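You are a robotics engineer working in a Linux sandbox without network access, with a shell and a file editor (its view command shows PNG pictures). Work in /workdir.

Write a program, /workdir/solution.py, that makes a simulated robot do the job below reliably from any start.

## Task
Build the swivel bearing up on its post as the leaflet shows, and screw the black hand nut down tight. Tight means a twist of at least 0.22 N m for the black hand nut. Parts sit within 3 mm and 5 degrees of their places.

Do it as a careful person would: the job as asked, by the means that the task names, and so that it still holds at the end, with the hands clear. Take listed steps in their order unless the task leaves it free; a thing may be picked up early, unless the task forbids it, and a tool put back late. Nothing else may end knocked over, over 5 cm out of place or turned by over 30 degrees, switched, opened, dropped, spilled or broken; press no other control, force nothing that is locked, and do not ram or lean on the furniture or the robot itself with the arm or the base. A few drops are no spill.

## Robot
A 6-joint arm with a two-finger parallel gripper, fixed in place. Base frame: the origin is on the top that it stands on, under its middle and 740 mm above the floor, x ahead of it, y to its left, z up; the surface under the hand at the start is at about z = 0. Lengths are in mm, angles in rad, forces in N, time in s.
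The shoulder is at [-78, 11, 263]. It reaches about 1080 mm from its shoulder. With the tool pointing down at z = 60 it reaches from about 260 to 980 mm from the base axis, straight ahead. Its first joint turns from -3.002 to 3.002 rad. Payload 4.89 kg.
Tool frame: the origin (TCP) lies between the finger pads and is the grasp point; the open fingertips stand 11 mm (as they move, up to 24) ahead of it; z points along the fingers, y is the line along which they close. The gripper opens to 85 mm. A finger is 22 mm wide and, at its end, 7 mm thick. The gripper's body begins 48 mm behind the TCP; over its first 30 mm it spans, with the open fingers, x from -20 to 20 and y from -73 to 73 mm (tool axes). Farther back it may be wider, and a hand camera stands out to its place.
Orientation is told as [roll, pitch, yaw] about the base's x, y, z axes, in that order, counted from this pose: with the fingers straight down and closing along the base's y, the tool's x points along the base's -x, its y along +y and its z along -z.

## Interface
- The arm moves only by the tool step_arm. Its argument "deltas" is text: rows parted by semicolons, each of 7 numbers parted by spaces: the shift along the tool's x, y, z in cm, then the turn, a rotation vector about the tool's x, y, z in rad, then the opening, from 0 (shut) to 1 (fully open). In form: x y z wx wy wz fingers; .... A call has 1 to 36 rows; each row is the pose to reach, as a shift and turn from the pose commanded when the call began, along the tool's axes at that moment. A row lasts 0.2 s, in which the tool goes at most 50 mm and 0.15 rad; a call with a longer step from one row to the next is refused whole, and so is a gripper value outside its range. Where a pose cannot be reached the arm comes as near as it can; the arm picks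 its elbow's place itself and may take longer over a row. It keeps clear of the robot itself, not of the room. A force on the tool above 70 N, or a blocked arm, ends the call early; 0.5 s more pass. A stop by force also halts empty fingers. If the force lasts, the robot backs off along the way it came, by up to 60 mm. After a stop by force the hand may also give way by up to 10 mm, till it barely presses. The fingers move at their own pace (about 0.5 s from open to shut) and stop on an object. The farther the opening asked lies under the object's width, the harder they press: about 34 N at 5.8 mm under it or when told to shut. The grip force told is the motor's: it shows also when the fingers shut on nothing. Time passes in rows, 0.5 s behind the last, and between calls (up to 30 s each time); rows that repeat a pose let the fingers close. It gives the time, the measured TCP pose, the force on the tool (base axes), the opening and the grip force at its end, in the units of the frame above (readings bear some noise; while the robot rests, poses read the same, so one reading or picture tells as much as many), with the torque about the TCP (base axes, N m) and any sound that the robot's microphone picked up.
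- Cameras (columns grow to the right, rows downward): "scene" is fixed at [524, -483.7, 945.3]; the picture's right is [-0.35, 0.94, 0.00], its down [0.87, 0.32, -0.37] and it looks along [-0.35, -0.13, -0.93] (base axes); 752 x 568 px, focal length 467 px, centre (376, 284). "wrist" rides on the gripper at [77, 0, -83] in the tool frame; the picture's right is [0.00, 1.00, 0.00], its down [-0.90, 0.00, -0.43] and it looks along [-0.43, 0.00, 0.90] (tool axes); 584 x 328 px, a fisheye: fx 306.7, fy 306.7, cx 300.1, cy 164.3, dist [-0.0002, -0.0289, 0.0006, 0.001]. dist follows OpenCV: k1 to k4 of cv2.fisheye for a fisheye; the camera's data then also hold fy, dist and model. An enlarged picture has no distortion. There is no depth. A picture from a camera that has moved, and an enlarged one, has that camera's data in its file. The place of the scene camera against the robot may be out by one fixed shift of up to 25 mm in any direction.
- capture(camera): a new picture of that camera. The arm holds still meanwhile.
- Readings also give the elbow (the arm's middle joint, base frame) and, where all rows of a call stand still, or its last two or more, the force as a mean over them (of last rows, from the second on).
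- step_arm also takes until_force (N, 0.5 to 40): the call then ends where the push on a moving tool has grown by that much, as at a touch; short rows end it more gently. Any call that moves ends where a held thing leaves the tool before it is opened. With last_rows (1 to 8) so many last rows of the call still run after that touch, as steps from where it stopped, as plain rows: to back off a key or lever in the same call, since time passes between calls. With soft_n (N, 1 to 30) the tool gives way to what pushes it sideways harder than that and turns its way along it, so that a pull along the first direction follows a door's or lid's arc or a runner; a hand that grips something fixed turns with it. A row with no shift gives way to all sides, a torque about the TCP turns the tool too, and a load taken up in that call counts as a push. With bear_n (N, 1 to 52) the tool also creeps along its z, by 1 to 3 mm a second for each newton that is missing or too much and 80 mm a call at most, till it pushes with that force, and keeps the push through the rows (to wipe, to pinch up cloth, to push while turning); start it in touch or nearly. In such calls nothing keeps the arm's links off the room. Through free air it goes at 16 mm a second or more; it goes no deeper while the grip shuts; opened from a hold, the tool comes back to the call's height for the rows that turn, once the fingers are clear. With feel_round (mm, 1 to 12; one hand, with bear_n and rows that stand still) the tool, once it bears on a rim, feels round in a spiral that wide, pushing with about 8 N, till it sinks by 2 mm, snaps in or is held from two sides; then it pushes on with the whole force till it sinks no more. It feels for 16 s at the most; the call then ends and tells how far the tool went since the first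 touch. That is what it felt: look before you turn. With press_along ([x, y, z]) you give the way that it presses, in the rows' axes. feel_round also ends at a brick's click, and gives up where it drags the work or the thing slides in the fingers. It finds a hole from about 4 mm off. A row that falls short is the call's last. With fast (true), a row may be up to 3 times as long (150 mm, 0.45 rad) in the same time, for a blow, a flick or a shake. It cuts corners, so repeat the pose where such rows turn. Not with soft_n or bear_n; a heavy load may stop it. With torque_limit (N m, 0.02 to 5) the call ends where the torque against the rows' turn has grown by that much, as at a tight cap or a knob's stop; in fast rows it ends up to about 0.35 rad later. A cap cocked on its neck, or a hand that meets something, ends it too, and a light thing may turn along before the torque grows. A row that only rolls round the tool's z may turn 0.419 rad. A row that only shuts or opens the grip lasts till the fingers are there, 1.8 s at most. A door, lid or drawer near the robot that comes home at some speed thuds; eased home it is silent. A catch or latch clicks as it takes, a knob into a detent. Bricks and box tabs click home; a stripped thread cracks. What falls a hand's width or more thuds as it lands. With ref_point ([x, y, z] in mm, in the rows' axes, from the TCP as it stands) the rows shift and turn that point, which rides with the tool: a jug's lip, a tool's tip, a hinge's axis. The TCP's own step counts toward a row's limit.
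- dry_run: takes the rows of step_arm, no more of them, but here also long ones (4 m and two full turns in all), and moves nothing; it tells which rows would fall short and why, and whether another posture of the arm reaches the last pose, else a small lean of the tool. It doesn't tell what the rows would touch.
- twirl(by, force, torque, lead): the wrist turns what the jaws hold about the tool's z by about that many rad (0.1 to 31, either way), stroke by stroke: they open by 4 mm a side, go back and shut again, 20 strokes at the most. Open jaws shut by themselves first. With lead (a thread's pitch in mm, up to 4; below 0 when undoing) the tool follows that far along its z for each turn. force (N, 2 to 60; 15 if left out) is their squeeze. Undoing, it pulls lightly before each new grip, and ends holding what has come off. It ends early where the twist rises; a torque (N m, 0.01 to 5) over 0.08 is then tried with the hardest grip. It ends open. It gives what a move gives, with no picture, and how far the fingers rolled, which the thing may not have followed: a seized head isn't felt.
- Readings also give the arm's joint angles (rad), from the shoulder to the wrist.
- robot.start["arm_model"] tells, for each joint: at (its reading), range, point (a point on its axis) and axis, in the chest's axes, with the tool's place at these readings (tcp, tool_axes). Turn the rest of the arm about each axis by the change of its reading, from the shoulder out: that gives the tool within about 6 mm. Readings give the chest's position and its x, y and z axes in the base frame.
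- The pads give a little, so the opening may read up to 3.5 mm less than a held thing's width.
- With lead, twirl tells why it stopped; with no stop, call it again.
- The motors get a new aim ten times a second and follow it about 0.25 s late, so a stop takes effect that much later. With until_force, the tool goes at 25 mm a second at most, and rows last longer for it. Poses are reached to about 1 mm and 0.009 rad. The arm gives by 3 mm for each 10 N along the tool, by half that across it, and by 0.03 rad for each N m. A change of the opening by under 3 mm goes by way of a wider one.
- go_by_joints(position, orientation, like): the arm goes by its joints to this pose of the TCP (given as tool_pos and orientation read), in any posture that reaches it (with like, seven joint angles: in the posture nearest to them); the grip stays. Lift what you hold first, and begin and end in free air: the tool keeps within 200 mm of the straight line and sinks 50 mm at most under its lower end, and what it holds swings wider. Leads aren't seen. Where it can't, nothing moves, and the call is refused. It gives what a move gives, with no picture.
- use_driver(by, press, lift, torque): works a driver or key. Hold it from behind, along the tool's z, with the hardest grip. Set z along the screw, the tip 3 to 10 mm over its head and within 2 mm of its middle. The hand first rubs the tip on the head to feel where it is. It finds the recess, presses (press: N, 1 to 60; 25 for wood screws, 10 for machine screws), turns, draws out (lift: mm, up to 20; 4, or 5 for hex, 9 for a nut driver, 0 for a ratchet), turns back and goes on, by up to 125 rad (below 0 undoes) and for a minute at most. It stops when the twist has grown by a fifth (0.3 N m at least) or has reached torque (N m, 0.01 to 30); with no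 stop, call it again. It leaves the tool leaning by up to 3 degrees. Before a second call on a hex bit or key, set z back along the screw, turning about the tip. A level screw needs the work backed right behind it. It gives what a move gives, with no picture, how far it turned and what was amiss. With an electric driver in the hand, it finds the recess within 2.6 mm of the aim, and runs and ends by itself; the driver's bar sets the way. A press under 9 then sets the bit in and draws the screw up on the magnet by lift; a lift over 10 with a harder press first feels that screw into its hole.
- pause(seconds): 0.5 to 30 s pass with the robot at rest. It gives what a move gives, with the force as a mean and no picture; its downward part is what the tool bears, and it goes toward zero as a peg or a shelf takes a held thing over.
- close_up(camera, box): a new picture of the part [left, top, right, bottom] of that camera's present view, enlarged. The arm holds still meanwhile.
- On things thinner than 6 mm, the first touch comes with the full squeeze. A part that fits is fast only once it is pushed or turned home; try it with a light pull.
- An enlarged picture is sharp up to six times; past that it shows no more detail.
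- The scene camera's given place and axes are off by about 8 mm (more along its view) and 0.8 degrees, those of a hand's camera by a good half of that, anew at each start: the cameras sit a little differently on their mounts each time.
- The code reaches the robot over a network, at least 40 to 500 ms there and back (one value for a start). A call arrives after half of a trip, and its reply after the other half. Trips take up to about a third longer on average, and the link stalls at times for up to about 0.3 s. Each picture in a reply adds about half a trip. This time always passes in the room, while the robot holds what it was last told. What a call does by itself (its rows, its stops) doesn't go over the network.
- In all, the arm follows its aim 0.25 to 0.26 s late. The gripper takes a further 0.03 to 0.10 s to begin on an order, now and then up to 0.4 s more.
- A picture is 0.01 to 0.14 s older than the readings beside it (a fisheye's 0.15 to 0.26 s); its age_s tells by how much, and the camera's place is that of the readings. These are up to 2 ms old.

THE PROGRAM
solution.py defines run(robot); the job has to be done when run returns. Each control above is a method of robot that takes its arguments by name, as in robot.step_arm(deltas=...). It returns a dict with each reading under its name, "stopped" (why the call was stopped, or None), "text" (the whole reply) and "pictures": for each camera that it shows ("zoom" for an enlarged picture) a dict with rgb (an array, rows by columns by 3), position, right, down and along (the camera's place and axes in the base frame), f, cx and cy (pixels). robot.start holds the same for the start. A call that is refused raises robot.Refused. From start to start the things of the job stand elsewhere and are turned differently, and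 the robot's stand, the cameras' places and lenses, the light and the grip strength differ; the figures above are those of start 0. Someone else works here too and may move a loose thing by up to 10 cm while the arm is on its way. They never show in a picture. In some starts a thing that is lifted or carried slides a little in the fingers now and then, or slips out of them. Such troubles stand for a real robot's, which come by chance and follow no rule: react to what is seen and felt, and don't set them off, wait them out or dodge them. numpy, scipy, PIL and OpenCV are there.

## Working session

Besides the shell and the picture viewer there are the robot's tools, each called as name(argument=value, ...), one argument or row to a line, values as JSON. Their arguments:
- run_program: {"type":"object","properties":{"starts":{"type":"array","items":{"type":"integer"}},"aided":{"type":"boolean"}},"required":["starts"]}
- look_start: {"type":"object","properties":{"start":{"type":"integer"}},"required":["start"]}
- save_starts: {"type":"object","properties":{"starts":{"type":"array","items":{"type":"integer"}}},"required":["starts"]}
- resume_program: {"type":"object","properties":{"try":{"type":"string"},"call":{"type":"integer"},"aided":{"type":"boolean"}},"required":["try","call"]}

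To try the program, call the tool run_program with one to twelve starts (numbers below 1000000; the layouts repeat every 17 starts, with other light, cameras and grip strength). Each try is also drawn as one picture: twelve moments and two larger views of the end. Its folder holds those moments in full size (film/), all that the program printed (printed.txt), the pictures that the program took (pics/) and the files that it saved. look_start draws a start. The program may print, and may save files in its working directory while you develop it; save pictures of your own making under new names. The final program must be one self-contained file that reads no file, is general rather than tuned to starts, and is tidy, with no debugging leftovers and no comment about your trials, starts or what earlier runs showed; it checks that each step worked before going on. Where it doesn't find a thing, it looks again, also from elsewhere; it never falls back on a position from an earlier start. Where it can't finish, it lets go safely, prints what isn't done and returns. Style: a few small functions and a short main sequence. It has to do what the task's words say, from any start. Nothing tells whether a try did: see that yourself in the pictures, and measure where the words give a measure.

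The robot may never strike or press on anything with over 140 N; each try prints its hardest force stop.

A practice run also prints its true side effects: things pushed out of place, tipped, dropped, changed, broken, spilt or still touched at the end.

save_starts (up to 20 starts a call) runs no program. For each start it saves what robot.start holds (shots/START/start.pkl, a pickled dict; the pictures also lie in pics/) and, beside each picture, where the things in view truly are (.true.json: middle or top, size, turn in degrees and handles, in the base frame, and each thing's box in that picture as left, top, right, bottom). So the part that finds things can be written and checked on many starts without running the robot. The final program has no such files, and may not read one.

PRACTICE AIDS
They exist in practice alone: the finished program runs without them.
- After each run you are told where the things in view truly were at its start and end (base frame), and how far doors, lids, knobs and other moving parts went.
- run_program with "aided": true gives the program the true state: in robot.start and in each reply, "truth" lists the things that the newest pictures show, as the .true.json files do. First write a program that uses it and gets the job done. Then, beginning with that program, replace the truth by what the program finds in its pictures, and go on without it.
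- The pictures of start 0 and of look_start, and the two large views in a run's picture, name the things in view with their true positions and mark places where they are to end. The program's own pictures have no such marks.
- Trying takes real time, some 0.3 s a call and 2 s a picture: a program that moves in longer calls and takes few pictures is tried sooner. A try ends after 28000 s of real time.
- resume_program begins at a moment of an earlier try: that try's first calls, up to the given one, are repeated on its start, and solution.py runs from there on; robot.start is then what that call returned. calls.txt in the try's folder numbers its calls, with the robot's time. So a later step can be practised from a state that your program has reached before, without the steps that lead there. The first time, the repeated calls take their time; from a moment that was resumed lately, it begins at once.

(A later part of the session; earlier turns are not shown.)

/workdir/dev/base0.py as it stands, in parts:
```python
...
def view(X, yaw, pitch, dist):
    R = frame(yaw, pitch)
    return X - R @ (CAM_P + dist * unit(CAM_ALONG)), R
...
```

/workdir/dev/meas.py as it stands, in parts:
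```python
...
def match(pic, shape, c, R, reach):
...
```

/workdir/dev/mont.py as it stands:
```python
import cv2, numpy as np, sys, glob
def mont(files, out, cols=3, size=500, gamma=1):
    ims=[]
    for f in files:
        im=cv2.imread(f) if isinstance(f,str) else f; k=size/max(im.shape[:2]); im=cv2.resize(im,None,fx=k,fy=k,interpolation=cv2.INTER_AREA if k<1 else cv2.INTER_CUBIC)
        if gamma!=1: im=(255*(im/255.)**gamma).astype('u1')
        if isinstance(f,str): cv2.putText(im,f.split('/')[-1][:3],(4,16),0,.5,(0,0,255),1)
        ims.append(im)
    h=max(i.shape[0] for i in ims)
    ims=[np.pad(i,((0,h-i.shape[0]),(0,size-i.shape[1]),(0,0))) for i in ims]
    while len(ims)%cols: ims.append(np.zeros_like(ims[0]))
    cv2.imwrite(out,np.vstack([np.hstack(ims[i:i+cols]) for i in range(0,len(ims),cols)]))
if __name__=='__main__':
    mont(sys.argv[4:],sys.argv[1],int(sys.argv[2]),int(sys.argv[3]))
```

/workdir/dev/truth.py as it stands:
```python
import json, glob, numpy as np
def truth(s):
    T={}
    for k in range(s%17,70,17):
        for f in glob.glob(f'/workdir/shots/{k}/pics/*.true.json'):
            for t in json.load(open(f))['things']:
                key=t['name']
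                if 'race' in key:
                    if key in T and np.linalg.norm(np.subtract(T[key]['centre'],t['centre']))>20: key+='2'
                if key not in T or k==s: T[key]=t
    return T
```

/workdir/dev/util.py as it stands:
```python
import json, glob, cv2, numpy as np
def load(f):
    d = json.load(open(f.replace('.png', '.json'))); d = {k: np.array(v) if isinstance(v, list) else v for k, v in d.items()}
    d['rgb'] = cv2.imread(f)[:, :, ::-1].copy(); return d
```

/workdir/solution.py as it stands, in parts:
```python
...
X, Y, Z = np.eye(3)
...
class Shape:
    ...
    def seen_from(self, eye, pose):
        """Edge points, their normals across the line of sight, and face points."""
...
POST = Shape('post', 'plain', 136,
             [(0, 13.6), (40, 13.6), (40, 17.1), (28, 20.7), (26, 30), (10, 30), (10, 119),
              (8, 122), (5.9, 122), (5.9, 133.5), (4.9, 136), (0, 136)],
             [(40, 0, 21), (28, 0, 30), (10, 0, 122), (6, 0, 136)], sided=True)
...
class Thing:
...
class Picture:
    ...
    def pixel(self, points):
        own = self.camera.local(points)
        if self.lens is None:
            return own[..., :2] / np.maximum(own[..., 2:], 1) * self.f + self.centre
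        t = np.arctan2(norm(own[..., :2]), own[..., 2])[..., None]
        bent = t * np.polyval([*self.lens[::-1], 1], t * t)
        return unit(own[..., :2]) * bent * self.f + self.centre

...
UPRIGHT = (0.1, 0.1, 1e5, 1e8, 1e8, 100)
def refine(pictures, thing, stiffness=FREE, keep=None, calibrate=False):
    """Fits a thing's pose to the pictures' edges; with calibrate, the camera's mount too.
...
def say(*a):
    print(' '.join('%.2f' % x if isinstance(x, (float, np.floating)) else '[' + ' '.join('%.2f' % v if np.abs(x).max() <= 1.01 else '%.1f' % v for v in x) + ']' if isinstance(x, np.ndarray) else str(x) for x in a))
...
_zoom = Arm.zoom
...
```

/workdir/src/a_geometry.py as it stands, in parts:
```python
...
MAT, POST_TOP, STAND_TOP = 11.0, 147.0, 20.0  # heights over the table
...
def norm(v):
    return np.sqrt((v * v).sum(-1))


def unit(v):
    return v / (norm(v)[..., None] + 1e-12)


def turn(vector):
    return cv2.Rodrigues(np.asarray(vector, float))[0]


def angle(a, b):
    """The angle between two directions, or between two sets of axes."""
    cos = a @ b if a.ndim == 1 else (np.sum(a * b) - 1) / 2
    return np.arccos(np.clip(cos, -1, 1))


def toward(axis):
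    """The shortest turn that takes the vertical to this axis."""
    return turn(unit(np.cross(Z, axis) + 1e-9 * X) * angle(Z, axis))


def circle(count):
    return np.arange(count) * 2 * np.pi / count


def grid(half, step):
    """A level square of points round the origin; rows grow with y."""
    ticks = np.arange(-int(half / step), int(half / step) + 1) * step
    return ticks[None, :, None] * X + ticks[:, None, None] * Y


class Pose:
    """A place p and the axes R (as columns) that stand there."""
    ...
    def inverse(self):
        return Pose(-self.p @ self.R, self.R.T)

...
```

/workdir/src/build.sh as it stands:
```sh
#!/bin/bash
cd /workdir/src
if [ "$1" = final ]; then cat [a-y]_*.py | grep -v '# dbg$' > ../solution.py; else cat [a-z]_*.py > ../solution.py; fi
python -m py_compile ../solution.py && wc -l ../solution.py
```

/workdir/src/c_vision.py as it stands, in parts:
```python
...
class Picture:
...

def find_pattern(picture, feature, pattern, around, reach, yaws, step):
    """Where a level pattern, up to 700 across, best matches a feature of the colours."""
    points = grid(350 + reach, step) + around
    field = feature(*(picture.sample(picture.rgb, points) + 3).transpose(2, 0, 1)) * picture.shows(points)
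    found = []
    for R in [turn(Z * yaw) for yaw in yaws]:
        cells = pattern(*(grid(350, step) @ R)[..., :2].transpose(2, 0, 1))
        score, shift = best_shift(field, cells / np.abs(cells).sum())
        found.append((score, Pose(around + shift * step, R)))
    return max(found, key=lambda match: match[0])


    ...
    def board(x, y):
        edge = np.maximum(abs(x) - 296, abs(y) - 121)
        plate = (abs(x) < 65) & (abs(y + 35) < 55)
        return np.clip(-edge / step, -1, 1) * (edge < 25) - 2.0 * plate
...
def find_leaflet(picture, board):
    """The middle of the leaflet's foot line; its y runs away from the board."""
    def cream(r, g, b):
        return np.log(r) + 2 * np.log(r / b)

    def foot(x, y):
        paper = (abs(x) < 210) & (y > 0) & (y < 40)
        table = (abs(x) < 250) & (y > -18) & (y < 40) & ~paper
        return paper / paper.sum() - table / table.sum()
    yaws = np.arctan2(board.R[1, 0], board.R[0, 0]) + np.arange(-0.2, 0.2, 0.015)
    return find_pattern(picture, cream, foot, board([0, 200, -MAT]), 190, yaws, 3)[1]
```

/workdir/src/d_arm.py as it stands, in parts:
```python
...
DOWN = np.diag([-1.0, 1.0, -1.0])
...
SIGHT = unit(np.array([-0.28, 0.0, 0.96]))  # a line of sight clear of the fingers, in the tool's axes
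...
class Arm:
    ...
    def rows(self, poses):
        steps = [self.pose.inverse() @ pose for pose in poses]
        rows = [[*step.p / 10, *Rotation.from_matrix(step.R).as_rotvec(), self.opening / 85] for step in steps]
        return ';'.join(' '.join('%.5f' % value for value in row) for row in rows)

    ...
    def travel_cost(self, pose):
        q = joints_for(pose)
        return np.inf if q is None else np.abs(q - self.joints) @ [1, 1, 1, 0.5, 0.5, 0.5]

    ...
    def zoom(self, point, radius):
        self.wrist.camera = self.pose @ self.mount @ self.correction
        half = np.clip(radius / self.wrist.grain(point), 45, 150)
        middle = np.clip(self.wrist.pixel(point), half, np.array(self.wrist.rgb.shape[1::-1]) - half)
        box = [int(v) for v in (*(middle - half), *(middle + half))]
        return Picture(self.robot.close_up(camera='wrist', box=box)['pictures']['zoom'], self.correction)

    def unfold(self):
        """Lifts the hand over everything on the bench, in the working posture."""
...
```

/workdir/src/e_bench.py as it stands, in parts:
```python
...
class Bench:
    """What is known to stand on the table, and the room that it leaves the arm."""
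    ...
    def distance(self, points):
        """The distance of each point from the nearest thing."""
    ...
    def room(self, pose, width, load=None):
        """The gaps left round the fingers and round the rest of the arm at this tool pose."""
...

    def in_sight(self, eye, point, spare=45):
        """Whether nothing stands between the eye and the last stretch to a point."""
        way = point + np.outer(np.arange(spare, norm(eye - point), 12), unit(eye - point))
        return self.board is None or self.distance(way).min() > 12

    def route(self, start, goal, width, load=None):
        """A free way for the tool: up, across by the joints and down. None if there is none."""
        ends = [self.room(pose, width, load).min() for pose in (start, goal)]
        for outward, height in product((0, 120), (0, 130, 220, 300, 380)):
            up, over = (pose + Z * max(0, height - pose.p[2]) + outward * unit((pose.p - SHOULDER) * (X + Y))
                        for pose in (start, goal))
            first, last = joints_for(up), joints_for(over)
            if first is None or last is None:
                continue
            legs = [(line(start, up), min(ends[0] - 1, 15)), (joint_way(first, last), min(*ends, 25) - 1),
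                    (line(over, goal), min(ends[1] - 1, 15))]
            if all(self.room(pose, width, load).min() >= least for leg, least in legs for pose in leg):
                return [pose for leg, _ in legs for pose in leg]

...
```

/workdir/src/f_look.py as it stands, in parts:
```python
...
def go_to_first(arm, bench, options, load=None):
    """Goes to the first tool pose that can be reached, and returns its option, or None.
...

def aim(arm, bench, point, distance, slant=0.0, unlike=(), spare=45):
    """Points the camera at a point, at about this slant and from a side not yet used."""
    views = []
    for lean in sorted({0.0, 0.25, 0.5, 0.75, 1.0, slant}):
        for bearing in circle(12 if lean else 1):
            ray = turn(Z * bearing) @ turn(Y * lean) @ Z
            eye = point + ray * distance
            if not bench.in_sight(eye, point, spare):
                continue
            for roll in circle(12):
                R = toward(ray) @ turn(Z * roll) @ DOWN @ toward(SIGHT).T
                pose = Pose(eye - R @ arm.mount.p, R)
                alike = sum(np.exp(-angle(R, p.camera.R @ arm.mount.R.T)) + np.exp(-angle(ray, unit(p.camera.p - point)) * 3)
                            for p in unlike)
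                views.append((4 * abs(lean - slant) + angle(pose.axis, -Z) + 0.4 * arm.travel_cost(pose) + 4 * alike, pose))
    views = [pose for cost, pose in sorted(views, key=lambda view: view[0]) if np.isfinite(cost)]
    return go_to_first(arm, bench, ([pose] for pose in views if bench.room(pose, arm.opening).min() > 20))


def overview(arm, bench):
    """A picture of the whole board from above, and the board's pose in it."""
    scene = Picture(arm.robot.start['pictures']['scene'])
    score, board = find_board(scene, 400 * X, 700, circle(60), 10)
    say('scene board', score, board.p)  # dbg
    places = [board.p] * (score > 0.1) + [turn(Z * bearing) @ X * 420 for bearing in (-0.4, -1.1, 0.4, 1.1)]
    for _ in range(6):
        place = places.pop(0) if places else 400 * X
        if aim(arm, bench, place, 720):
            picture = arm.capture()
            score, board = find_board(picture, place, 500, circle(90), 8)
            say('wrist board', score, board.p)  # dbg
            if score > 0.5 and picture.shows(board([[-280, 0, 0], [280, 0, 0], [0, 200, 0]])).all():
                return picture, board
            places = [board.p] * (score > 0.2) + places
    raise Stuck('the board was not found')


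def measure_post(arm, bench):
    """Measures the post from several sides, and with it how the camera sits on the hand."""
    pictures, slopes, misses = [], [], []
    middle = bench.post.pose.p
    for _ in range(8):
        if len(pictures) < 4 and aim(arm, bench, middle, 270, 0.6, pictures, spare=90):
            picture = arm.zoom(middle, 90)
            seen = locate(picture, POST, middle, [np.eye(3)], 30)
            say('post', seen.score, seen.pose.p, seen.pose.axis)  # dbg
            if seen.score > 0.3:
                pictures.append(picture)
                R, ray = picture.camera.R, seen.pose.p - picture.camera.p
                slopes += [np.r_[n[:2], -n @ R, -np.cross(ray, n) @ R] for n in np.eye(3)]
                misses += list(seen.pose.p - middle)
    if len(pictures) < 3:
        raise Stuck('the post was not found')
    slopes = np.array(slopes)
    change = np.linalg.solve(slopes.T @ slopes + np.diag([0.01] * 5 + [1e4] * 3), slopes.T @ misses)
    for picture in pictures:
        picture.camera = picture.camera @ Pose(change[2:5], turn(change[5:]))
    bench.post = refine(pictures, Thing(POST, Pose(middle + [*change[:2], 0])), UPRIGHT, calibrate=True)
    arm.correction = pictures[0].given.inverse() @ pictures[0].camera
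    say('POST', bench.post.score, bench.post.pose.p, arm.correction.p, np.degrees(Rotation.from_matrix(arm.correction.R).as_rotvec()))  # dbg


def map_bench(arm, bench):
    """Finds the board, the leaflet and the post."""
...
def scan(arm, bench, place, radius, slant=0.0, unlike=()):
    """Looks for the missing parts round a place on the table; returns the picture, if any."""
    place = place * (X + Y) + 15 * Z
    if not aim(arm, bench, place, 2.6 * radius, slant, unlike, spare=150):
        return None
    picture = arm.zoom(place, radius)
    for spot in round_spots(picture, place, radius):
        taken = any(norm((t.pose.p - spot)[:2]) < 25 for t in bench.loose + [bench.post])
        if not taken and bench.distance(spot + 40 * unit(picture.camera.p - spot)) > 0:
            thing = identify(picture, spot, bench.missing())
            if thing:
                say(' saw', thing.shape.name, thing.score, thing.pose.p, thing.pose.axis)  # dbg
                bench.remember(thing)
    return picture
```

View /workdir/pics/a.png

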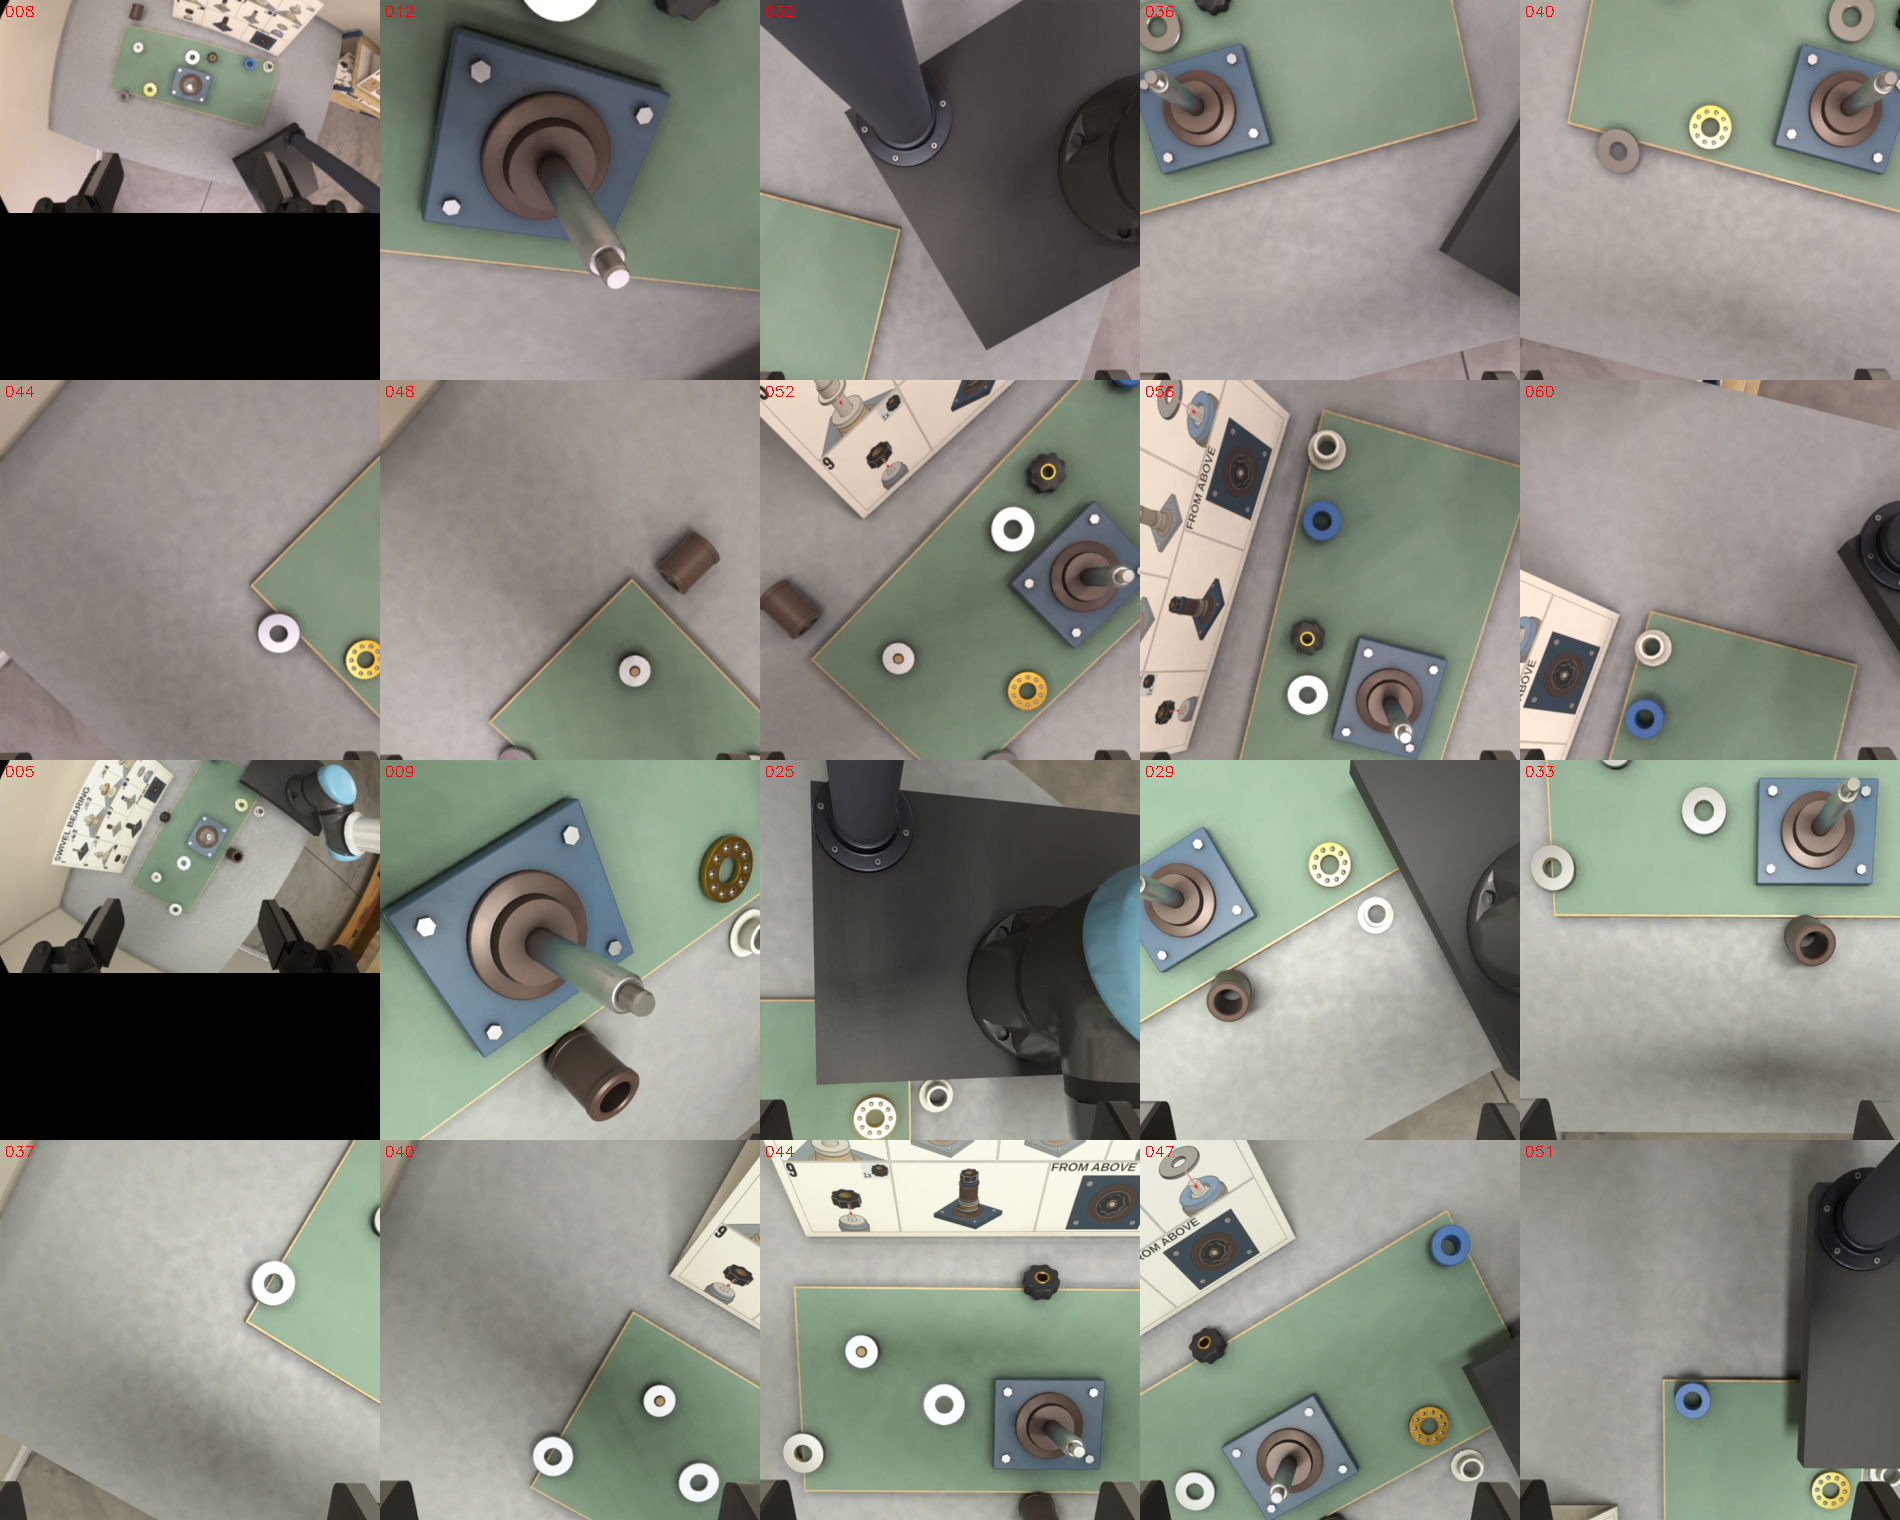

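```bash
cd /workdir/src; python - <<'E'
import re
def sub(f,a,b):
    s=open(f).read(); assert a in s,(f,a); open(f,'w').write(s.replace(a,b))
sub('d_arm.py','''        steps = [self.pose.inverse() @ pose for pose in poses]
        rows = [[*step.p / 10, *Rotation.from_matrix(step.R).as_rotvec(), self.opening / 85] for step in steps]
''','''        rows, twist = [], np.zeros(3)
        for step in [self.pose.inverse() @ pose for pose in poses]:
            short = Rotation.from_matrix(step.R).as_rotvec()
            twist = min(short, short - 2 * np.pi * unit(short), key=lambda v: norm(v - twist))
            rows.append([*step.p / 10, *twist, self.opening / 85])
''')
sub('e_bench.py',open('e_bench.py').read().split('    def in_sight')[1].split('    def route')[0].join(['    def in_sight','']),
'''    def in_sight(self, eye, points, spare):
        """For each point, whether its line of sight is free up to the last stretch."""
        reach = np.arange(spare, norm(eye - points).min(), 8)
        way = points[:, None] + unit(eye - points)[:, None] * reach[:, None]
        return (self.board is None) | (self.distance(way).min(1) > 0)

''')
s=open('f_look.py').read()
a=s.index('def aim('); b=s.index('def overview(')
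s=s[:a]+'''def aim(arm, bench, point, radius, distance, slant, unlike=()):
    """Points the camera at the place round a point: at about this slant, unlike earlier pictures."""
    wanted = point + np.array([0 * X] + [turn(Z * t) @ X * radius * k for t in circle(6) for k in (0.3, 0.7)])
    views = []
    for lean in sorted({0.0, 0.25, 0.5, 0.75, 1.0, slant}):
        for bearing in circle(12 if lean else 1):
            ray = turn(Z * bearing) @ turn(Y * lean) @ Z
            eye = point + ray * distance
            cost = 4 * abs(lean - slant) - 12 * bench.in_sight(eye, wanted, min(radius, 90)).mean()
            cost += sum(4 * np.exp(-3 * angle(ray, unit(old.camera.p - point))) for old in unlike)
            for roll in circle(12):
                R = toward(ray) @ turn(Z * roll) @ DOWN @ toward(SIGHT).T
                pose = Pose(eye - R @ arm.mount.p, R)
                alike = sum(np.exp(-angle(R @ arm.mount.R, old.camera.R)) for old in unlike)
                views.append((cost + 4 * alike + angle(pose.axis, -Z) + 0.4 * arm.travel_cost(pose), pose))
    views = [pose for cost, pose in sorted(views, key=lambda view: view[0]) if np.isfinite(cost)]
    return go_to_first(arm, bench, ([pose] for pose in views if bench.room(pose, arm.opening).min() > 20))


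'''+s[b:]
s=s.replace('aim(arm, bench, place, 720)','aim(arm, bench, place, 300, 720, 0)').replace('aim(arm, bench, middle, 270, 0.6, pictures, spare=90)','aim(arm, bench, middle, 90, 270, 0.6, pictures)')
s=s.replace('aim(arm, bench, place, 2.6 * radius, slant, unlike, spare=150)','aim(arm, bench, place, radius, 2.6 * radius, slant, unlike)')
open('f_look.py','w').write(s)
sub('c_vision.py','''def find_pattern(picture, feature, pattern, around, reach, yaws, step):
    """Where a level pattern, up to 700 across, best matches a feature of the colours."""
    points = grid(350 + reach, step) + around
''','''def find_pattern(picture, feature, pattern, around, reach, yaws, step):
    """Where a level pattern, up to 700 across, best matches a feature of the colours."""
    points = grid(350 + reach, step) + around
''')
sub('c_vision.py','''    return find_pattern(picture, cream, foot, board([0, 200, -MAT]), 190, yaws, 3)[1]''','''    found = [find_pattern(picture, cream, foot, board([x, 185, -MAT]), 50, yaws, 3) for x in (-170, -85, 0, 85, 170)]
    return max(found, key=lambda match: match[0])[1]''')
sub('c_vision.py','np.arange(-0.2, 0.2, 0.015)','np.arange(-0.15, 0.15, 0.015)')
E
cat > g_main.py <<'E'
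def run(robot):
    arm, bench = Arm(robot), Bench()
    arm.unfold()
    map_bench(arm, bench)
    for x, y in [(250, -160), (0, -170), (-280, -160), (-280, 70), (0, 60), (270, 60)]:
        place = bench.board([x, y, 4])
        if aim(arm, bench, place, 190, 500, 0.5): arm.zoom(place, 190)
    pickle.dump(dict(board=(bench.board.p, bench.board.R), leaflet=(bench.leaflet.p, bench.leaflet.R), post=bench.post.pose.p), open('bench.pkl', 'wb'))
E
./build.sh
```

```text
778 ../solution.py
```

run_program(
  starts=[0,1,2,4,5,6,7,8,9],
  aided=true,
)

```text
start 0: the program ran to its end; ended at 79 s after 36 calls; force stops 0; side effects: none; picture: runs/014_start0/film.png
truly, at the start (base frame, mm): steel bearing race middle [95.0, -598.0, 15.0], turned 144.0 degrees; brass ball cage middle [285.0, -576.0, 16.0], turned 73.0 degrees; steel bearing race middle [389.0, -608.0, 11.0], turned 161.0 degrees; brown swivel hub middle [186.0, -857.0, 22.0], turned 135.0 degrees; blue upper bush middle [-70.0, -480.0, 23.0], turned -63.0 degrees; wide top washer middle [244.0, -732.0, 22.0], turned -45.0 degrees; black hand nut middle [35.0, -562.0, 19.0], turned 118.0 degrees; swivel leaflet middle [-128.0, -673.0, 133.0], turned 130.0 degrees; swivel post middle [149.0, -516.0, 79.0], turned 135.0 degrees
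truly, at the end (base frame, mm): steel bearing race middle [95.0, -598.0, 15.0], turned 144.0 degrees; brass ball cage middle [285.0, -576.0, 16.0], turned 73.0 degrees; steel bearing race middle [389.0, -608.0, 11.0], turned 161.0 degrees; white lower bush middle [-136.0, -436.0, 21.0], turned 5.0 degrees; brown swivel hub middle [186.0, -857.0, 22.0], turned 135.0 degrees; blue upper bush middle [-70.0, -480.0, 23.0], turned -63.0 degrees; wide top washer middle [244.0, -732.0, 22.0], turned -45.0 degrees; black hand nut middle [35.0, -562.0, 19.0], turned 118.0 degrees; swivel post middle [149.0, -516.0, 79.0], turned 135.0 degrees; swivel job board middle [124.0, -541.0, 13.0], turned 135.0 degrees
scene board 0.81 [120.0 -540.0 11.0]
wrist board 0.86 [136.0 -540.0 11.0]
post 0.83 [155.1 -515.2 83.3] [-0.00 -0.01 1.00]
post 0.78 [144.3 -518.7 84.8] [0.00 -0.00 1.00]
post 0.84 [149.9 -522.0 84.2] [-0.01 0.00 1.00]
post 0.75 [146.9 -511.0 84.1] [0.00 -0.01 1.00]
POST 0.77 [148.4 -516.4 79.0] [6.4 -5.8 1.5] [0.16 -0.66 0.92]
board [128.0 -544.0 11.0] 134.17 leaflet [-225.2 -654.8 0.0] 125.57
cpu 11

start 1: the program ran to its end; ended at 63 s after 34 calls; force stops 0; side effects: none; picture: runs/014_start1/film.png
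truly, at the start (base frame, mm): steel bearing race middle [779.0, -195.0, 12.0], turned 68.0 degrees; brass ball cage middle [362.0, -385.0, 16.0], turned -4.0 degrees; steel bearing race middle [443.0, -380.0, 15.0], turned -119.0 degrees; white lower bush middle [334.0, -316.0, 21.0], turned -115.0 degrees; brown swivel hub middle [584.0, -205.0, 39.0], turned 19.0 degrees; blue upper bush middle [620.0, -349.0, 23.0], turned -142.0 degrees; wide top washer middle [690.0, -345.0, 22.0], turned 0.0 degrees; black hand nut middle [256.0, -406.0, 19.0], turned -120.0 degrees; swivel post middle [470.0, -260.0, 79.0], turned -180.0 degrees; swivel job board middle [470.0, -295.0, 13.0], turned -180.0 degrees; swivel leaflet middle [552.0, -550.0, 133.0], turned -180.0 degrees
truly, at the end (base frame, mm): steel bearing race middle [779.0, -195.0, 12.0], turned 68.0 degrees; brass ball cage middle [362.0, -385.0, 16.0], turned -4.0 degrees; steel bearing race middle [443.0, -380.0, 15.0], turned -119.0 degrees; white lower bush middle [334.0, -316.0, 21.0], turned -115.0 degrees; brown swivel hub middle [584.0, -205.0, 39.0], turned 19.0 degrees; blue upper bush middle [620.0, -349.0, 23.0], turned -142.0 degrees; wide top washer middle [690.0, -345.0, 22.0], turned 0.0 degrees; black hand nut middle [256.0, -406.0, 19.0], turned -120.0 degrees; swivel leaflet middle [552.0, -550.0, 133.0], turned -180.0 degrees
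scene board 0.63 [550.0 -310.0 11.0]
wrist board 0.89 [470.0 -294.0 11.0]
post 0.83 [464.8 -259.1 73.9] [0.01 -0.00 1.00]
post 0.82 [470.3 -261.4 73.2] [-0.01 0.00 1.00]
post 0.85 [470.5 -256.2 73.9] [-0.01 -0.01 1.00]
post 0.84 [470.2 -257.9 73.2] [0.01 -0.00 1.00]
POST 0.80 [468.9 -259.3 79.0] [-1.0 3.0 -4.8] [0.38 -0.16 -0.19]
board [472.0 -294.0 11.0] 179.77 leaflet [465.5 -621.9 0.0] 171.18
cpu 12

start 2: the program ran to its end; ended at 65 s after 34 calls; force stops 0; side effects: none; picture: runs/014_start2/film.png
truly, at the start (base frame, mm): steel bearing race middle [429.0, -237.0, 15.0], turned 57.0 degrees; brass ball cage middle [230.0, -246.0, 16.0], turned -82.0 degrees; steel bearing race middle [739.0, -273.0, 14.0], turned 12.0 degrees; white lower bush middle [312.0, -216.0, 21.0], turned 19.0 degrees; brown swivel hub middle [652.0, 12.0, 28.0], turned 72.0 degrees; blue upper bush middle [545.0, -200.0, 23.0], turned -177.0 degrees; wide top washer middle [690.0, -195.0, 22.0], turned 0.0 degrees; black hand nut middle [364.0, -6.0, 14.0], turned -140.0 degrees; swivel leaflet middle [438.0, -423.0, 133.0], turned 179.0 degrees; swivel post middle [470.0, -110.0, 79.0], turned -180.0 degrees; swivel job board middle [470.0, -145.0, 13.0], turned -180.0 degrees
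truly, at the end (base frame, mm): steel bearing race middle [429.0, -237.0, 15.0], turned 57.0 degrees; brass ball cage middle [230.0, -246.0, 16.0], turned -82.0 degrees; steel bearing race middle [739.0, -273.0, 14.0], turned 12.0 degrees; white lower bush middle [312.0, -216.0, 21.0], turned 19.0 degrees; brown swivel hub middle [652.0, 12.0, 28.0], turned 72.0 degrees; blue upper bush middle [545.0, -200.0, 23.0], turned -177.0 degrees; wide top washer middle [690.0, -195.0, 22.0], turned 0.0 degrees; black hand nut middle [364.0, -6.0, 14.0], turned -140.0 degrees; swivel leaflet middle [438.0, -423.0, 133.0], turned 179.0 degrees; swivel post middle [470.0, -110.0, 79.0], turned -180.0 degrees; swivel job board middle [470.0, -145.0, 13.0], turned -180.0 degrees
scene board 0.89 [470.0 -160.0 11.0]
wrist board 0.91 [470.0 -152.0 11.0]
post 0.85 [472.9 -119.4 87.9] [0.01 -0.00 1.00]
post 0.75 [473.7 -101.2 83.4] [0.00 0.02 1.00]
post 0.87 [462.1 -109.2 87.7] [-0.00 -0.00 1.00]
post 0.88 [475.1 -120.6 85.8] [-0.01 -0.01 1.00]
POST 0.82 [470.4 -111.3 79.0] [-4.9 -1.4 11.3] [-0.43 -0.12 0.20]
board [470.0 -146.0 11.0] -179.77 leaflet [359.8 -477.3 0.0] 171.63
cpu 12

start 4: the program ran to its end; ended at 59 s after 34 calls; force stops 0; side effects: none; picture: runs/014_start4/film.png
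truly, at the start (base frame, mm): steel bearing race middle [681.0, -57.0, 11.0], turned -167.0 degrees; brass ball cage middle [209.0, -291.0, 16.0], turned -87.0 degrees; steel bearing race middle [773.0, -132.0, 14.0], turned 138.0 degrees; white lower bush middle [390.0, -53.0, 16.0], turned 136.0 degrees; brown swivel hub middle [820.0, -290.0, 21.0], turned 90.0 degrees; blue upper bush middle [529.0, -285.0, 23.0], turned 99.0 degrees; wide top washer middle [690.0, -245.0, 22.0], turned 0.0 degrees; black hand nut middle [275.0, -202.0, 19.0], turned -10.0 degrees; swivel leaflet middle [516.0, -472.0, 133.0], turned -178.0 degrees; swivel job board middle [470.0, -195.0, 13.0], turned 180.0 degrees; swivel post middle [470.0, -160.0, 79.0], turned 180.0 degrees
truly, at the end (base frame, mm): steel bearing race middle [681.0, -57.0, 11.0], turned -167.0 degrees; brass ball cage middle [209.0, -291.0, 16.0], turned -87.0 degrees; steel bearing race middle [773.0, -132.0, 14.0], turned 138.0 degrees; white lower bush middle [390.0, -53.0, 16.0], turned 136.0 degrees; brown swivel hub middle [820.0, -290.0, 21.0], turned 90.0 degrees; blue upper bush middle [529.0, -285.0, 23.0], turned 99.0 degrees; wide top washer middle [690.0, -245.0, 22.0], turned 0.0 degrees; black hand nut middle [275.0, -202.0, 19.0], turned -10.0 degrees; swivel leaflet middle [516.0, -472.0, 133.0], turned -178.0 degrees
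scene board 0.90 [450.0 -200.0 11.0]
wrist board 0.93 [474.0 -192.0 11.0]
post 0.83 [470.2 -159.7 77.9] [-0.00 -0.00 1.00]
post 0.84 [469.1 -161.9 79.4] [-0.00 0.01 1.00]
post 0.86 [467.8 -159.8 78.3] [0.01 -0.01 1.00]
post 0.86 [470.4 -161.3 78.6] [-0.01 0.00 1.00]
POST 0.83 [469.1 -160.6 79.0] [0.03 0.43 -0.19] [0.40 0.00 -0.07]
board [468.0 -198.0 11.0] 179.77 leaflet [479.8 -523.2 0.0] -172.49
cpu 13

start 5: the program ran to its end; ended at 61 s after 34 calls; force stops 0; side effects: none; picture: runs/014_start5/film.png
truly, at the start (base frame, mm): steel bearing race middle [665.0, -172.0, 15.0], turned -75.0 degrees; brass ball cage middle [205.0, -162.0, 16.0], turned 86.0 degrees; steel bearing race middle [494.0, -233.0, 15.0], turned -31.0 degrees; white lower bush middle [185.0, -89.0, 10.0], turned -169.0 degrees; brown swivel hub middle [376.0, -93.0, 33.0], turned -152.0 degrees; blue upper bush middle [93.0, -332.0, 23.0], turned -118.0 degrees; wide top washer middle [590.0, -295.0, 22.0], turned 0.0 degrees; black hand nut middle [384.0, -375.0, 17.0], turned -112.0 degrees
truly, at the end (base frame, mm): steel bearing race middle [665.0, -172.0, 15.0], turned -75.0 degrees; brass ball cage middle [205.0, -162.0, 16.0], turned 86.0 degrees; steel bearing race middle [494.0, -233.0, 15.0], turned -31.0 degrees; white lower bush middle [185.0, -89.0, 10.0], turned -169.0 degrees; brown swivel hub middle [376.0, -93.0, 33.0], turned -152.0 degrees; blue upper bush middle [93.0, -332.0, 23.0], turned -118.0 degrees; wide top washer middle [590.0, -295.0, 22.0], turned 0.0 degrees; black hand nut middle [384.0, -375.0, 17.0], turned -112.0 degrees; swivel leaflet middle [445.0, -524.0, 133.0], turned -179.0 degrees
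scene board 0.84 [380.0 -250.0 11.0]
wrist board 0.84 [372.0 -242.0 11.0]
post 0.85 [368.6 -211.8 77.6] [0.00 -0.01 1.00]
post 0.82 [368.7 -206.5 78.6] [-0.00 0.00 1.00]
post 0.85 [371.9 -208.4 78.5] [0.01 0.00 1.00]
post 0.83 [366.3 -209.8 78.1] [-0.01 -0.00 1.00]
POST 0.82 [369.2 -209.2 79.0] [3.5 2.0 0.8] [0.04 -0.32 -0.07]
board [372.0 -244.0 11.0] 179.77 leaflet [419.8 -572.2 0.0] -172.49
cpu 12

start 6: the program ran to its end; ended at 67 s after 34 calls; force stops 0; side effects: none; picture: runs/014_start6/film.png
truly, at the start (base frame, mm): steel bearing race middle [416.0, -396.0, 15.0], turned -66.0 degrees; brass ball cage middle [184.0, -220.0, 16.0], turned -129.0 degrees; steel bearing race middle [599.0, -162.0, 12.0], turned 153.0 degrees; white lower bush middle [191.0, -146.0, 10.0], turned 173.0 degrees; brown swivel hub middle [731.0, -229.0, 21.0], turned -90.0 degrees; blue upper bush middle [294.0, -370.0, 23.0], turned -89.0 degrees; wide top washer middle [590.0, -345.0, 22.0], turned 0.0 degrees; black hand nut middle [185.0, -357.0, 19.0], turned 87.0 degrees; swivel leaflet middle [347.0, -561.0, 133.0], turned 179.0 degrees; swivel job board middle [370.0, -295.0, 13.0], turned 180.0 degrees; swivel post middle [370.0, -260.0, 79.0], turned 180.0 degrees
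truly, at the end (base frame, mm): steel bearing race middle [416.0, -396.0, 15.0], turned -66.0 degrees; brass ball cage middle [184.0, -220.0, 16.0], turned -129.0 degrees; steel bearing race middle [599.0, -162.0, 12.0], turned 153.0 degrees; white lower bush middle [191.0, -146.0, 10.0], turned 173.0 degrees; brown swivel hub middle [731.0, -229.0, 21.0], turned -90.0 degrees; blue upper bush middle [294.0, -370.0, 23.0], turned -89.0 degrees; wide top washer middle [590.0, -345.0, 22.0], turned 0.0 degrees; black hand nut middle [185.0, -357.0, 19.0], turned 87.0 degrees; swivel leaflet middle [347.0, -561.0, 133.0], turned 179.0 degrees
scene board 0.87 [370.0 -310.0 11.0]
wrist board 0.91 [370.0 -294.0 11.0]
post 0.87 [370.1 -257.6 78.4] [0.00 -0.01 1.00]
post 0.83 [371.2 -263.5 77.8] [0.00 0.01 1.00]
post 0.85 [373.6 -260.1 77.1] [-0.01 0.01 1.00]
post 0.87 [371.3 -262.5 76.3] [0.00 0.00 1.00]
POST 0.81 [371.0 -260.5 79.0] [-1.3 0.1 -1.2] [0.35 -0.11 -0.30]
board [372.0 -296.0 11.0] -179.77 leaflet [395.0 -594.1 0.0] -172.04
cpu 12

start 7: the program ran to its end; ended at 60 s after 34 calls; force stops 0; side effects: none; picture: runs/014_start7/film.png
truly, at the start (base frame, mm): steel bearing race middle [415.0, 16.0, 4.0], turned 46.0 degrees; brass ball cage middle [245.0, -18.0, 15.0], turned 173.0 degrees; steel bearing race middle [481.0, -244.0, 15.0], turned -160.0 degrees; white lower bush middle [264.0, -204.0, 21.0], turned -119.0 degrees; brown swivel hub middle [647.0, -110.0, 39.0], turned 155.0 degrees; blue upper bush middle [157.0, -239.0, 23.0], turned -145.0 degrees; wide top washer middle [640.0, -195.0, 22.0], turned 0.0 degrees; black hand nut middle [375.0, -209.0, 19.0], turned -165.0 degrees; swivel post middle [420.0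, -110.0, 79.0], turned -180.0 degrees; swivel job board middle [420.0, -145.0, 13.0], turned -180.0 degrees; swivel leaflet middle [489.0, -399.0, 133.0], turned -178.0 degrees
truly, at the end (base frame, mm): steel bearing race middle [415.0, 16.0, 4.0], turned 46.0 degrees; brass ball cage middle [245.0, -18.0, 15.0], turned 173.0 degrees; steel bearing race middle [481.0, -244.0, 15.0], turned -160.0 degrees; white lower bush middle [264.0, -204.0, 21.0], turned -119.0 degrees; brown swivel hub middle [647.0, -110.0, 39.0], turned 155.0 degrees; blue upper bush middle [157.0, -239.0, 23.0], turned -145.0 degrees; wide top washer middle [640.0, -195.0, 22.0], turned 0.0 degrees; black hand nut middle [375.0, -209.0, 19.0], turned -165.0 degrees; swivel leaflet middle [489.0, -399.0, 133.0], turned -178.0 degrees; swivel post middle [420.0, -110.0, 79.0], turned -180.0 degrees; swivel job board middle [420.0, -145.0, 13.0], turned -180.0 degrees
scene board 0.87 [420.0 -150.0 11.0]
wrist board 0.89 [420.0 -142.0 11.0]
post 0.85 [422.7 -112.2 80.3] [0.01 -0.00 1.00]
post 0.84 [417.4 -106.5 80.8] [-0.01 0.00 1.00]
post 0.87 [415.4 -111.6 80.5] [-0.01 -0.01 1.00]
post 0.87 [420.5 -110.5 82.9] [0.01 -0.00 1.00]
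POST 0.83 [419.2 -109.7 79.0] [1.6 2.7 4.3] [0.25 -0.06 -0.55]
board [420.0 -144.0 11.0] -179.77 leaflet [603.4 -436.2 0.0] 176.79
cpu 13

start 8: the program ran to its end; ended at 76 s after 34 calls; force stops 0; side effects: none; picture: runs/014_start8/film.png
truly, at the start (base frame, mm): steel bearing race middle [551.0, 23.0, 4.0], turned 120.0 degrees; brass ball cage middle [326.0, -103.0, 16.0], turned -22.0 degrees; steel bearing race middle [755.0, -194.0, 15.0], turned -112.0 degrees; white lower bush middle [489.0, -62.0, 18.0], turned 103.0 degrees; brown swivel hub middle [523.0, -271.0, 39.0], turned -69.0 degrees; blue upper bush middle [402.0, -310.0, 23.0], turned 143.0 degrees; wide top washer middle [690.0, -245.0, 22.0], turned 0.0 degrees; black hand nut middle [278.0, -259.0, 19.0], turned -61.0 degrees; swivel post middle [470.0, -160.0, 79.0], turned 180.0 degrees; swivel job board middle [470.0, -195.0, 13.0], turned 180.0 degrees; swivel leaflet middle [406.0, -483.0, 133.0], turned -180.0 degrees
truly, at the end (base frame, mm): steel bearing race middle [551.0, 23.0, 4.0], turned 120.0 degrees; brass ball cage middle [326.0, -103.0, 16.0], turned -22.0 degrees; steel bearing race middle [755.0, -194.0, 15.0], turned -112.0 degrees; white lower bush middle [489.0, -62.0, 18.0], turned 103.0 degrees; brown swivel hub middle [523.0, -271.0, 39.0], turned -69.0 degrees; blue upper bush middle [402.0, -310.0, 23.0], turned 143.0 degrees; wide top washer middle [690.0, -245.0, 22.0], turned 0.0 degrees; black hand nut middle [278.0, -259.0, 19.0], turned -61.0 degrees; swivel post middle [470.0, -160.0, 79.0], turned 180.0 degrees; swivel job board middle [470.0, -195.0, 13.0], turned 180.0 degrees
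scene board 0.84 [440.0 -200.0 11.0]
wrist board 0.93 [480.0 -200.0 11.0]
post 0.82 [474.5 -163.8 76.2] [0.00 0.00 1.00]
post 0.82 [464.8 -158.5 79.0] [0.00 0.00 1.00]
post 0.84 [465.2 -164.3 76.0] [0.00 0.00 1.00]
post 0.82 [472.3 -158.4 81.8] [0.00 -0.01 1.00]
POST 0.77 [469.7 -161.5 79.0] [1.6 3.5 2.1] [-0.18 0.32 -0.13]
board [470.0 -198.0 11.0] 179.77 leaflet [466.5 -441.9 0.0] 171.18
cpu 13

start 9: the program ran to its end; ended at 61 s after 34 calls; force stops 0; side effects: none; picture: runs/014_start9/film.png
truly, at the start (base frame, mm): steel bearing race middle [697.0, -103.0, 15.0], turned 129.0 degrees; brass ball cage middle [386.0, -220.0, 16.0], turned 91.0 degrees; steel bearing race middle [582.0, -13.0, 13.0], turned -87.0 degrees; white lower bush middle [426.0, -12.0, 18.0], turned 103.0 degrees; brown swivel hub middle [713.0, -183.0, 39.0], turned -53.0 degrees; blue upper bush middle [251.0, -143.0, 23.0], turned -68.0 degrees; wide top washer middle [640.0, -195.0, 22.0], turned 0.0 degrees; black hand nut middle [483.0, -212.0, 19.0], turned 3.0 degrees; swivel post middle [420.0, -110.0, 79.0], turned 180.0 degrees; swivel job board middle [420.0, -145.0, 13.0], turned 180.0 degrees; swivel leaflet middle [348.0, -406.0, 133.0], turned -179.0 degrees
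truly, at the end (base frame, mm): steel bearing race middle [697.0, -103.0, 15.0], turned 129.0 degrees; brass ball cage middle [386.0, -220.0, 16.0], turned 91.0 degrees; steel bearing race middle [582.0, -13.0, 13.0], turned -87.0 degrees; white lower bush middle [426.0, -12.0, 18.0], turned 103.0 degrees; brown swivel hub middle [713.0, -183.0, 39.0], turned -53.0 degrees; blue upper bush middle [251.0, -143.0, 23.0], turned -68.0 degrees; wide top washer middle [640.0, -195.0, 22.0], turned 0.0 degrees; black hand nut middle [483.0, -212.0, 19.0], turned 3.0 degrees; swivel leaflet middle [348.0, -406.0, 133.0], turned -179.0 degrees; swivel post middle [420.0, -110.0, 79.0], turned 180.0 degrees; swivel job board middle [420.0, -145.0, 13.0], turned 180.0 degrees
scene board 0.62 [440.0 -150.0 11.0]
wrist board 0.88 [424.0 -150.0 11.0]
post 0.84 [420.1 -113.8 79.8] [-0.00 0.00 1.00]
post 0.84 [419.4 -106.9 78.0] [0.01 0.01 1.00]
post 0.84 [424.7 -111.3 79.5] [-0.00 -0.02 1.00]
post 0.85 [417.2 -110.3 77.7] [-0.00 0.01 1.00]
POST 0.82 [421.1 -110.2 79.0] [-1.1 4.1 2.2] [0.25 0.53 0.46]
board [420.0 -146.0 11.0] 179.77 leaflet [452.8 -426.2 0.0] -172.49
cpu 12
```

```bash
cd /workdir/dev; cat > off.py <<'E'
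import sys; sys.path.insert(0,'/workdir')
from solution import *
import solution as S
from truth import truth
from util import load
from mont import mont
import glob, time
def pics(run):
    log=pickle.load(open(f'../runs/{run}/log.pkl','rb')); fs=sorted(glob.glob(f'../runs/{run}/pics/*_zoom.png'))
    out=[]
    for f,l in zip(fs,log):
        p=Picture(load(f),Pose(*l['corr'])); p.log=l; p.file=f; out.append(p)
    return out
def draw(p,things,k=2,crop=True,pad=20):
    im=(255*(p.rgb[:,:,::-1]/255)**.7).astype('u1'); im=cv2.resize(im,None,fx=k,fy=k,interpolation=2); U=[]
    for t in things:
        uv=p.pixel(t.shape.seen_from(p.camera.p,t.pose)[0])*k; U.append(uv)
        for u,v in uv: cv2.circle(im,(int(u),int(v)),1,(0,0,255),-1)
    if not crop: return im
    uv=np.vstack(U); lo=np.clip(uv.min(0)-pad,0,len(im)-50).astype(int); n=int((uv.max(0)-lo).max()+pad)
    return im[lo[1]:lo[1]+n,lo[0]:lo[0]+n]
def deg(R): return np.degrees(Rotation.from_matrix(R).as_rotvec())
E
cat > t.py <<'E'
from off import *
ims=[]
for s in [0,1,2,4,5,6,7,8,9]:
    P=pics(f'014_start{s}'); corr=Pose(*P[-1].log['corr']); P=P[:4]; b=pickle.load(open(f'../runs/014_start{s}/bench.pkl','rb'))
    for p in P: p.camera=p.given@corr
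    t=Thing(POST,Pose(b['post'])); tr=np.r_[truth(s)['swivel post']['centre']]
    say(s,t.pose.p-tr,corr.p,deg(corr.R))
    for i in range(4): t=refine(P,t,UPRIGHT,calibrate=True)
    corr=P[0].given.inverse()@P[0].camera; say('  ',t.score,t.pose.p-tr,corr.p,deg(corr.R))
    for p in P:
        u=refine([p],t); say('        ',u.score,(u.pose.p-t.pose.p)@p.camera.R,np.degrees(u.pose.axis@p.camera.R-Z@p.camera.R))
        if s==2: ims.append(draw(p,[t]))
mont(ims,'../pics/a.png',2,800)
E
python t.py
```

```text
0 [-0.58 -0.37 -0.00] [6.4 -5.8 1.5] [0.16 -0.66 0.92]
   0.77 [-0.57 -0.38 -0.00] [6.2 -5.7 1.5] [0.17 -0.61 0.86]
         0.83 [0.06 0.20 -0.51] [-0.11 -0.12 -0.14]
         0.78 [0.20 -0.14 0.17] [0.04 -0.06 -0.06]
         0.85 [-0.05 -0.17 -0.36] [-0.00 -0.05 -0.04]
         0.75 [-0.06 -0.09 0.53] [0.14 -0.01 -0.01]
1 [-1.1 0.7 -0.0] [-1.0 3.0 -4.8] [0.38 -0.16 -0.19]
   0.80 [-1.1 0.7 -0.0] [-1.0 3.0 -4.9] [0.37 -0.14 -0.21]
         0.83 [-0.23 -0.51 0.92] [0.02 -0.04 -0.03]
         0.82 [0.13 -0.35 0.63] [0.02 -0.04 -0.04]
         0.85 [0.03 -0.32 0.54] [0.01 -0.29 -0.27]
         0.84 [0.51 0.33 0.33] [0.37 0.26 -0.25]
2 [0.4 -1.3 -0.0] [-4.9 -1.4 11.3] [-0.43 -0.12 0.20]
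   0.82 [0.4 -1.2 -0.0] [-4.9 -1.4 11.3] [-0.43 -0.13 0.19]
         0.86 [-0.33 -0.45 0.16] [-0.18 -0.28 -0.31]
         0.85 [0.03 -0.04 0.54] [0.03 -0.05 -0.05]
         0.86 [-0.10 -0.43 0.37] [-0.11 -0.13 -0.15]
         0.88 [0.44 0.19 0.56] [0.24 0.20 -0.17]
4 [-0.92 -0.60 -0.00] [0.03 0.43 -0.19] [0.40 0.00 -0.07]
   0.83 [-0.91 -0.59 -0.02] [0.07 0.44 -0.28] [0.40 -0.01 -0.07]
         0.83 [-0.21 0.17 0.30] [-0.15 0.15 -0.11]
         0.84 [-0.02 -0.08 0.05] [0.01 -0.09 -0.08]
         0.86 [0.40 -0.36 0.71] [0.19 -0.12 -0.19]
         0.86 [-0.27 -0.26 0.45] [-0.13 -0.05 -0.11]
5 [-0.76 0.78 -0.00] [3.5 2.0 0.8] [0.04 -0.32 -0.07]
   0.82 [-0.75 0.77 -0.01] [3.5 2.2 0.8] [0.06 -0.32 -0.07]
         0.85 [-0.17 -0.08 0.14] [-0.19 -0.00 -0.12]
         0.82 [0.19 -0.23 0.24] [0.09 -0.11 -0.13]
         0.85 [-0.02 0.14 -0.18] [0.05 -0.10 -0.10]
         0.83 [-0.02 -0.34 -0.18] [0.02 -0.20 -0.19]
6 [1.00 -0.46 -0.00] [-1.3 0.1 -1.2] [0.35 -0.11 -0.30]
   0.81 [1.00 -0.45 -0.02] [-1.3 0.1 -1.3] [0.35 -0.10 -0.30]
         0.87 [-0.30 -0.61 0.74] [-0.11 -0.20 -0.21]
         0.83 [0.12 -0.10 0.53] [0.06 -0.10 -0.10]
         0.85 [0.40 -0.24 0.13] [0.21 -0.08 -0.17]
         0.87 [-0.09 0.17 0.45] [-0.04 0.12 -0.06]
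7 [-0.80 0.26 -0.00] [1.6 2.7 4.3] [0.25 -0.06 -0.55]
   0.84 [-0.81 0.25 -0.02] [1.5 2.7 4.3] [0.24 -0.04 -0.56]
         0.85 [-0.20 -0.46 0.27] [-0.05 -0.25 -0.23]
         0.84 [0.14 -0.22 0.49] [-0.02 -0.05 -0.03]
         0.87 [-0.13 -0.27 0.11] [-0.15 -0.25 -0.27]
         0.87 [0.15 0.18 0.16] [0.16 0.23 -0.13]
8 [-0.3 -1.5 -0.0] [1.6 3.5 2.1] [-0.18 0.32 -0.13]
   0.77 [-0.3 -1.5 -0.0] [1.7 3.6 2.1] [-0.17 0.29 -0.12]
         0.82 [-0.35 -0.39 0.67] [-0.25 -0.09 -0.17]
         0.82 [-0.03 0.11 -0.15] [0.09 -0.03 -0.06]
         0.84 [-0.19 -0.66 0.83] [-0.05 -0.12 -0.12]
         0.82 [0.7 0.2 1.1] [0.30 0.11 -0.18]
9 [1.1 -0.2 -0.0] [-1.1 4.1 2.2] [0.25 0.53 0.46]
   0.82 [1.1 -0.2 -0.0] [-1.0 4.1 2.2] [0.25 0.51 0.47]
         0.83 [-0.14 0.17 0.11] [-0.13 0.17 -0.11]
         0.84 [-0.02 -0.27 0.31] [0.05 -0.18 -0.17]
         0.84 [0.43 -0.38 0.47] [0.26 -0.22 -0.27]
         0.84 [-0.23 -0.20 0.37] [-0.08 -0.02 -0.07]
```

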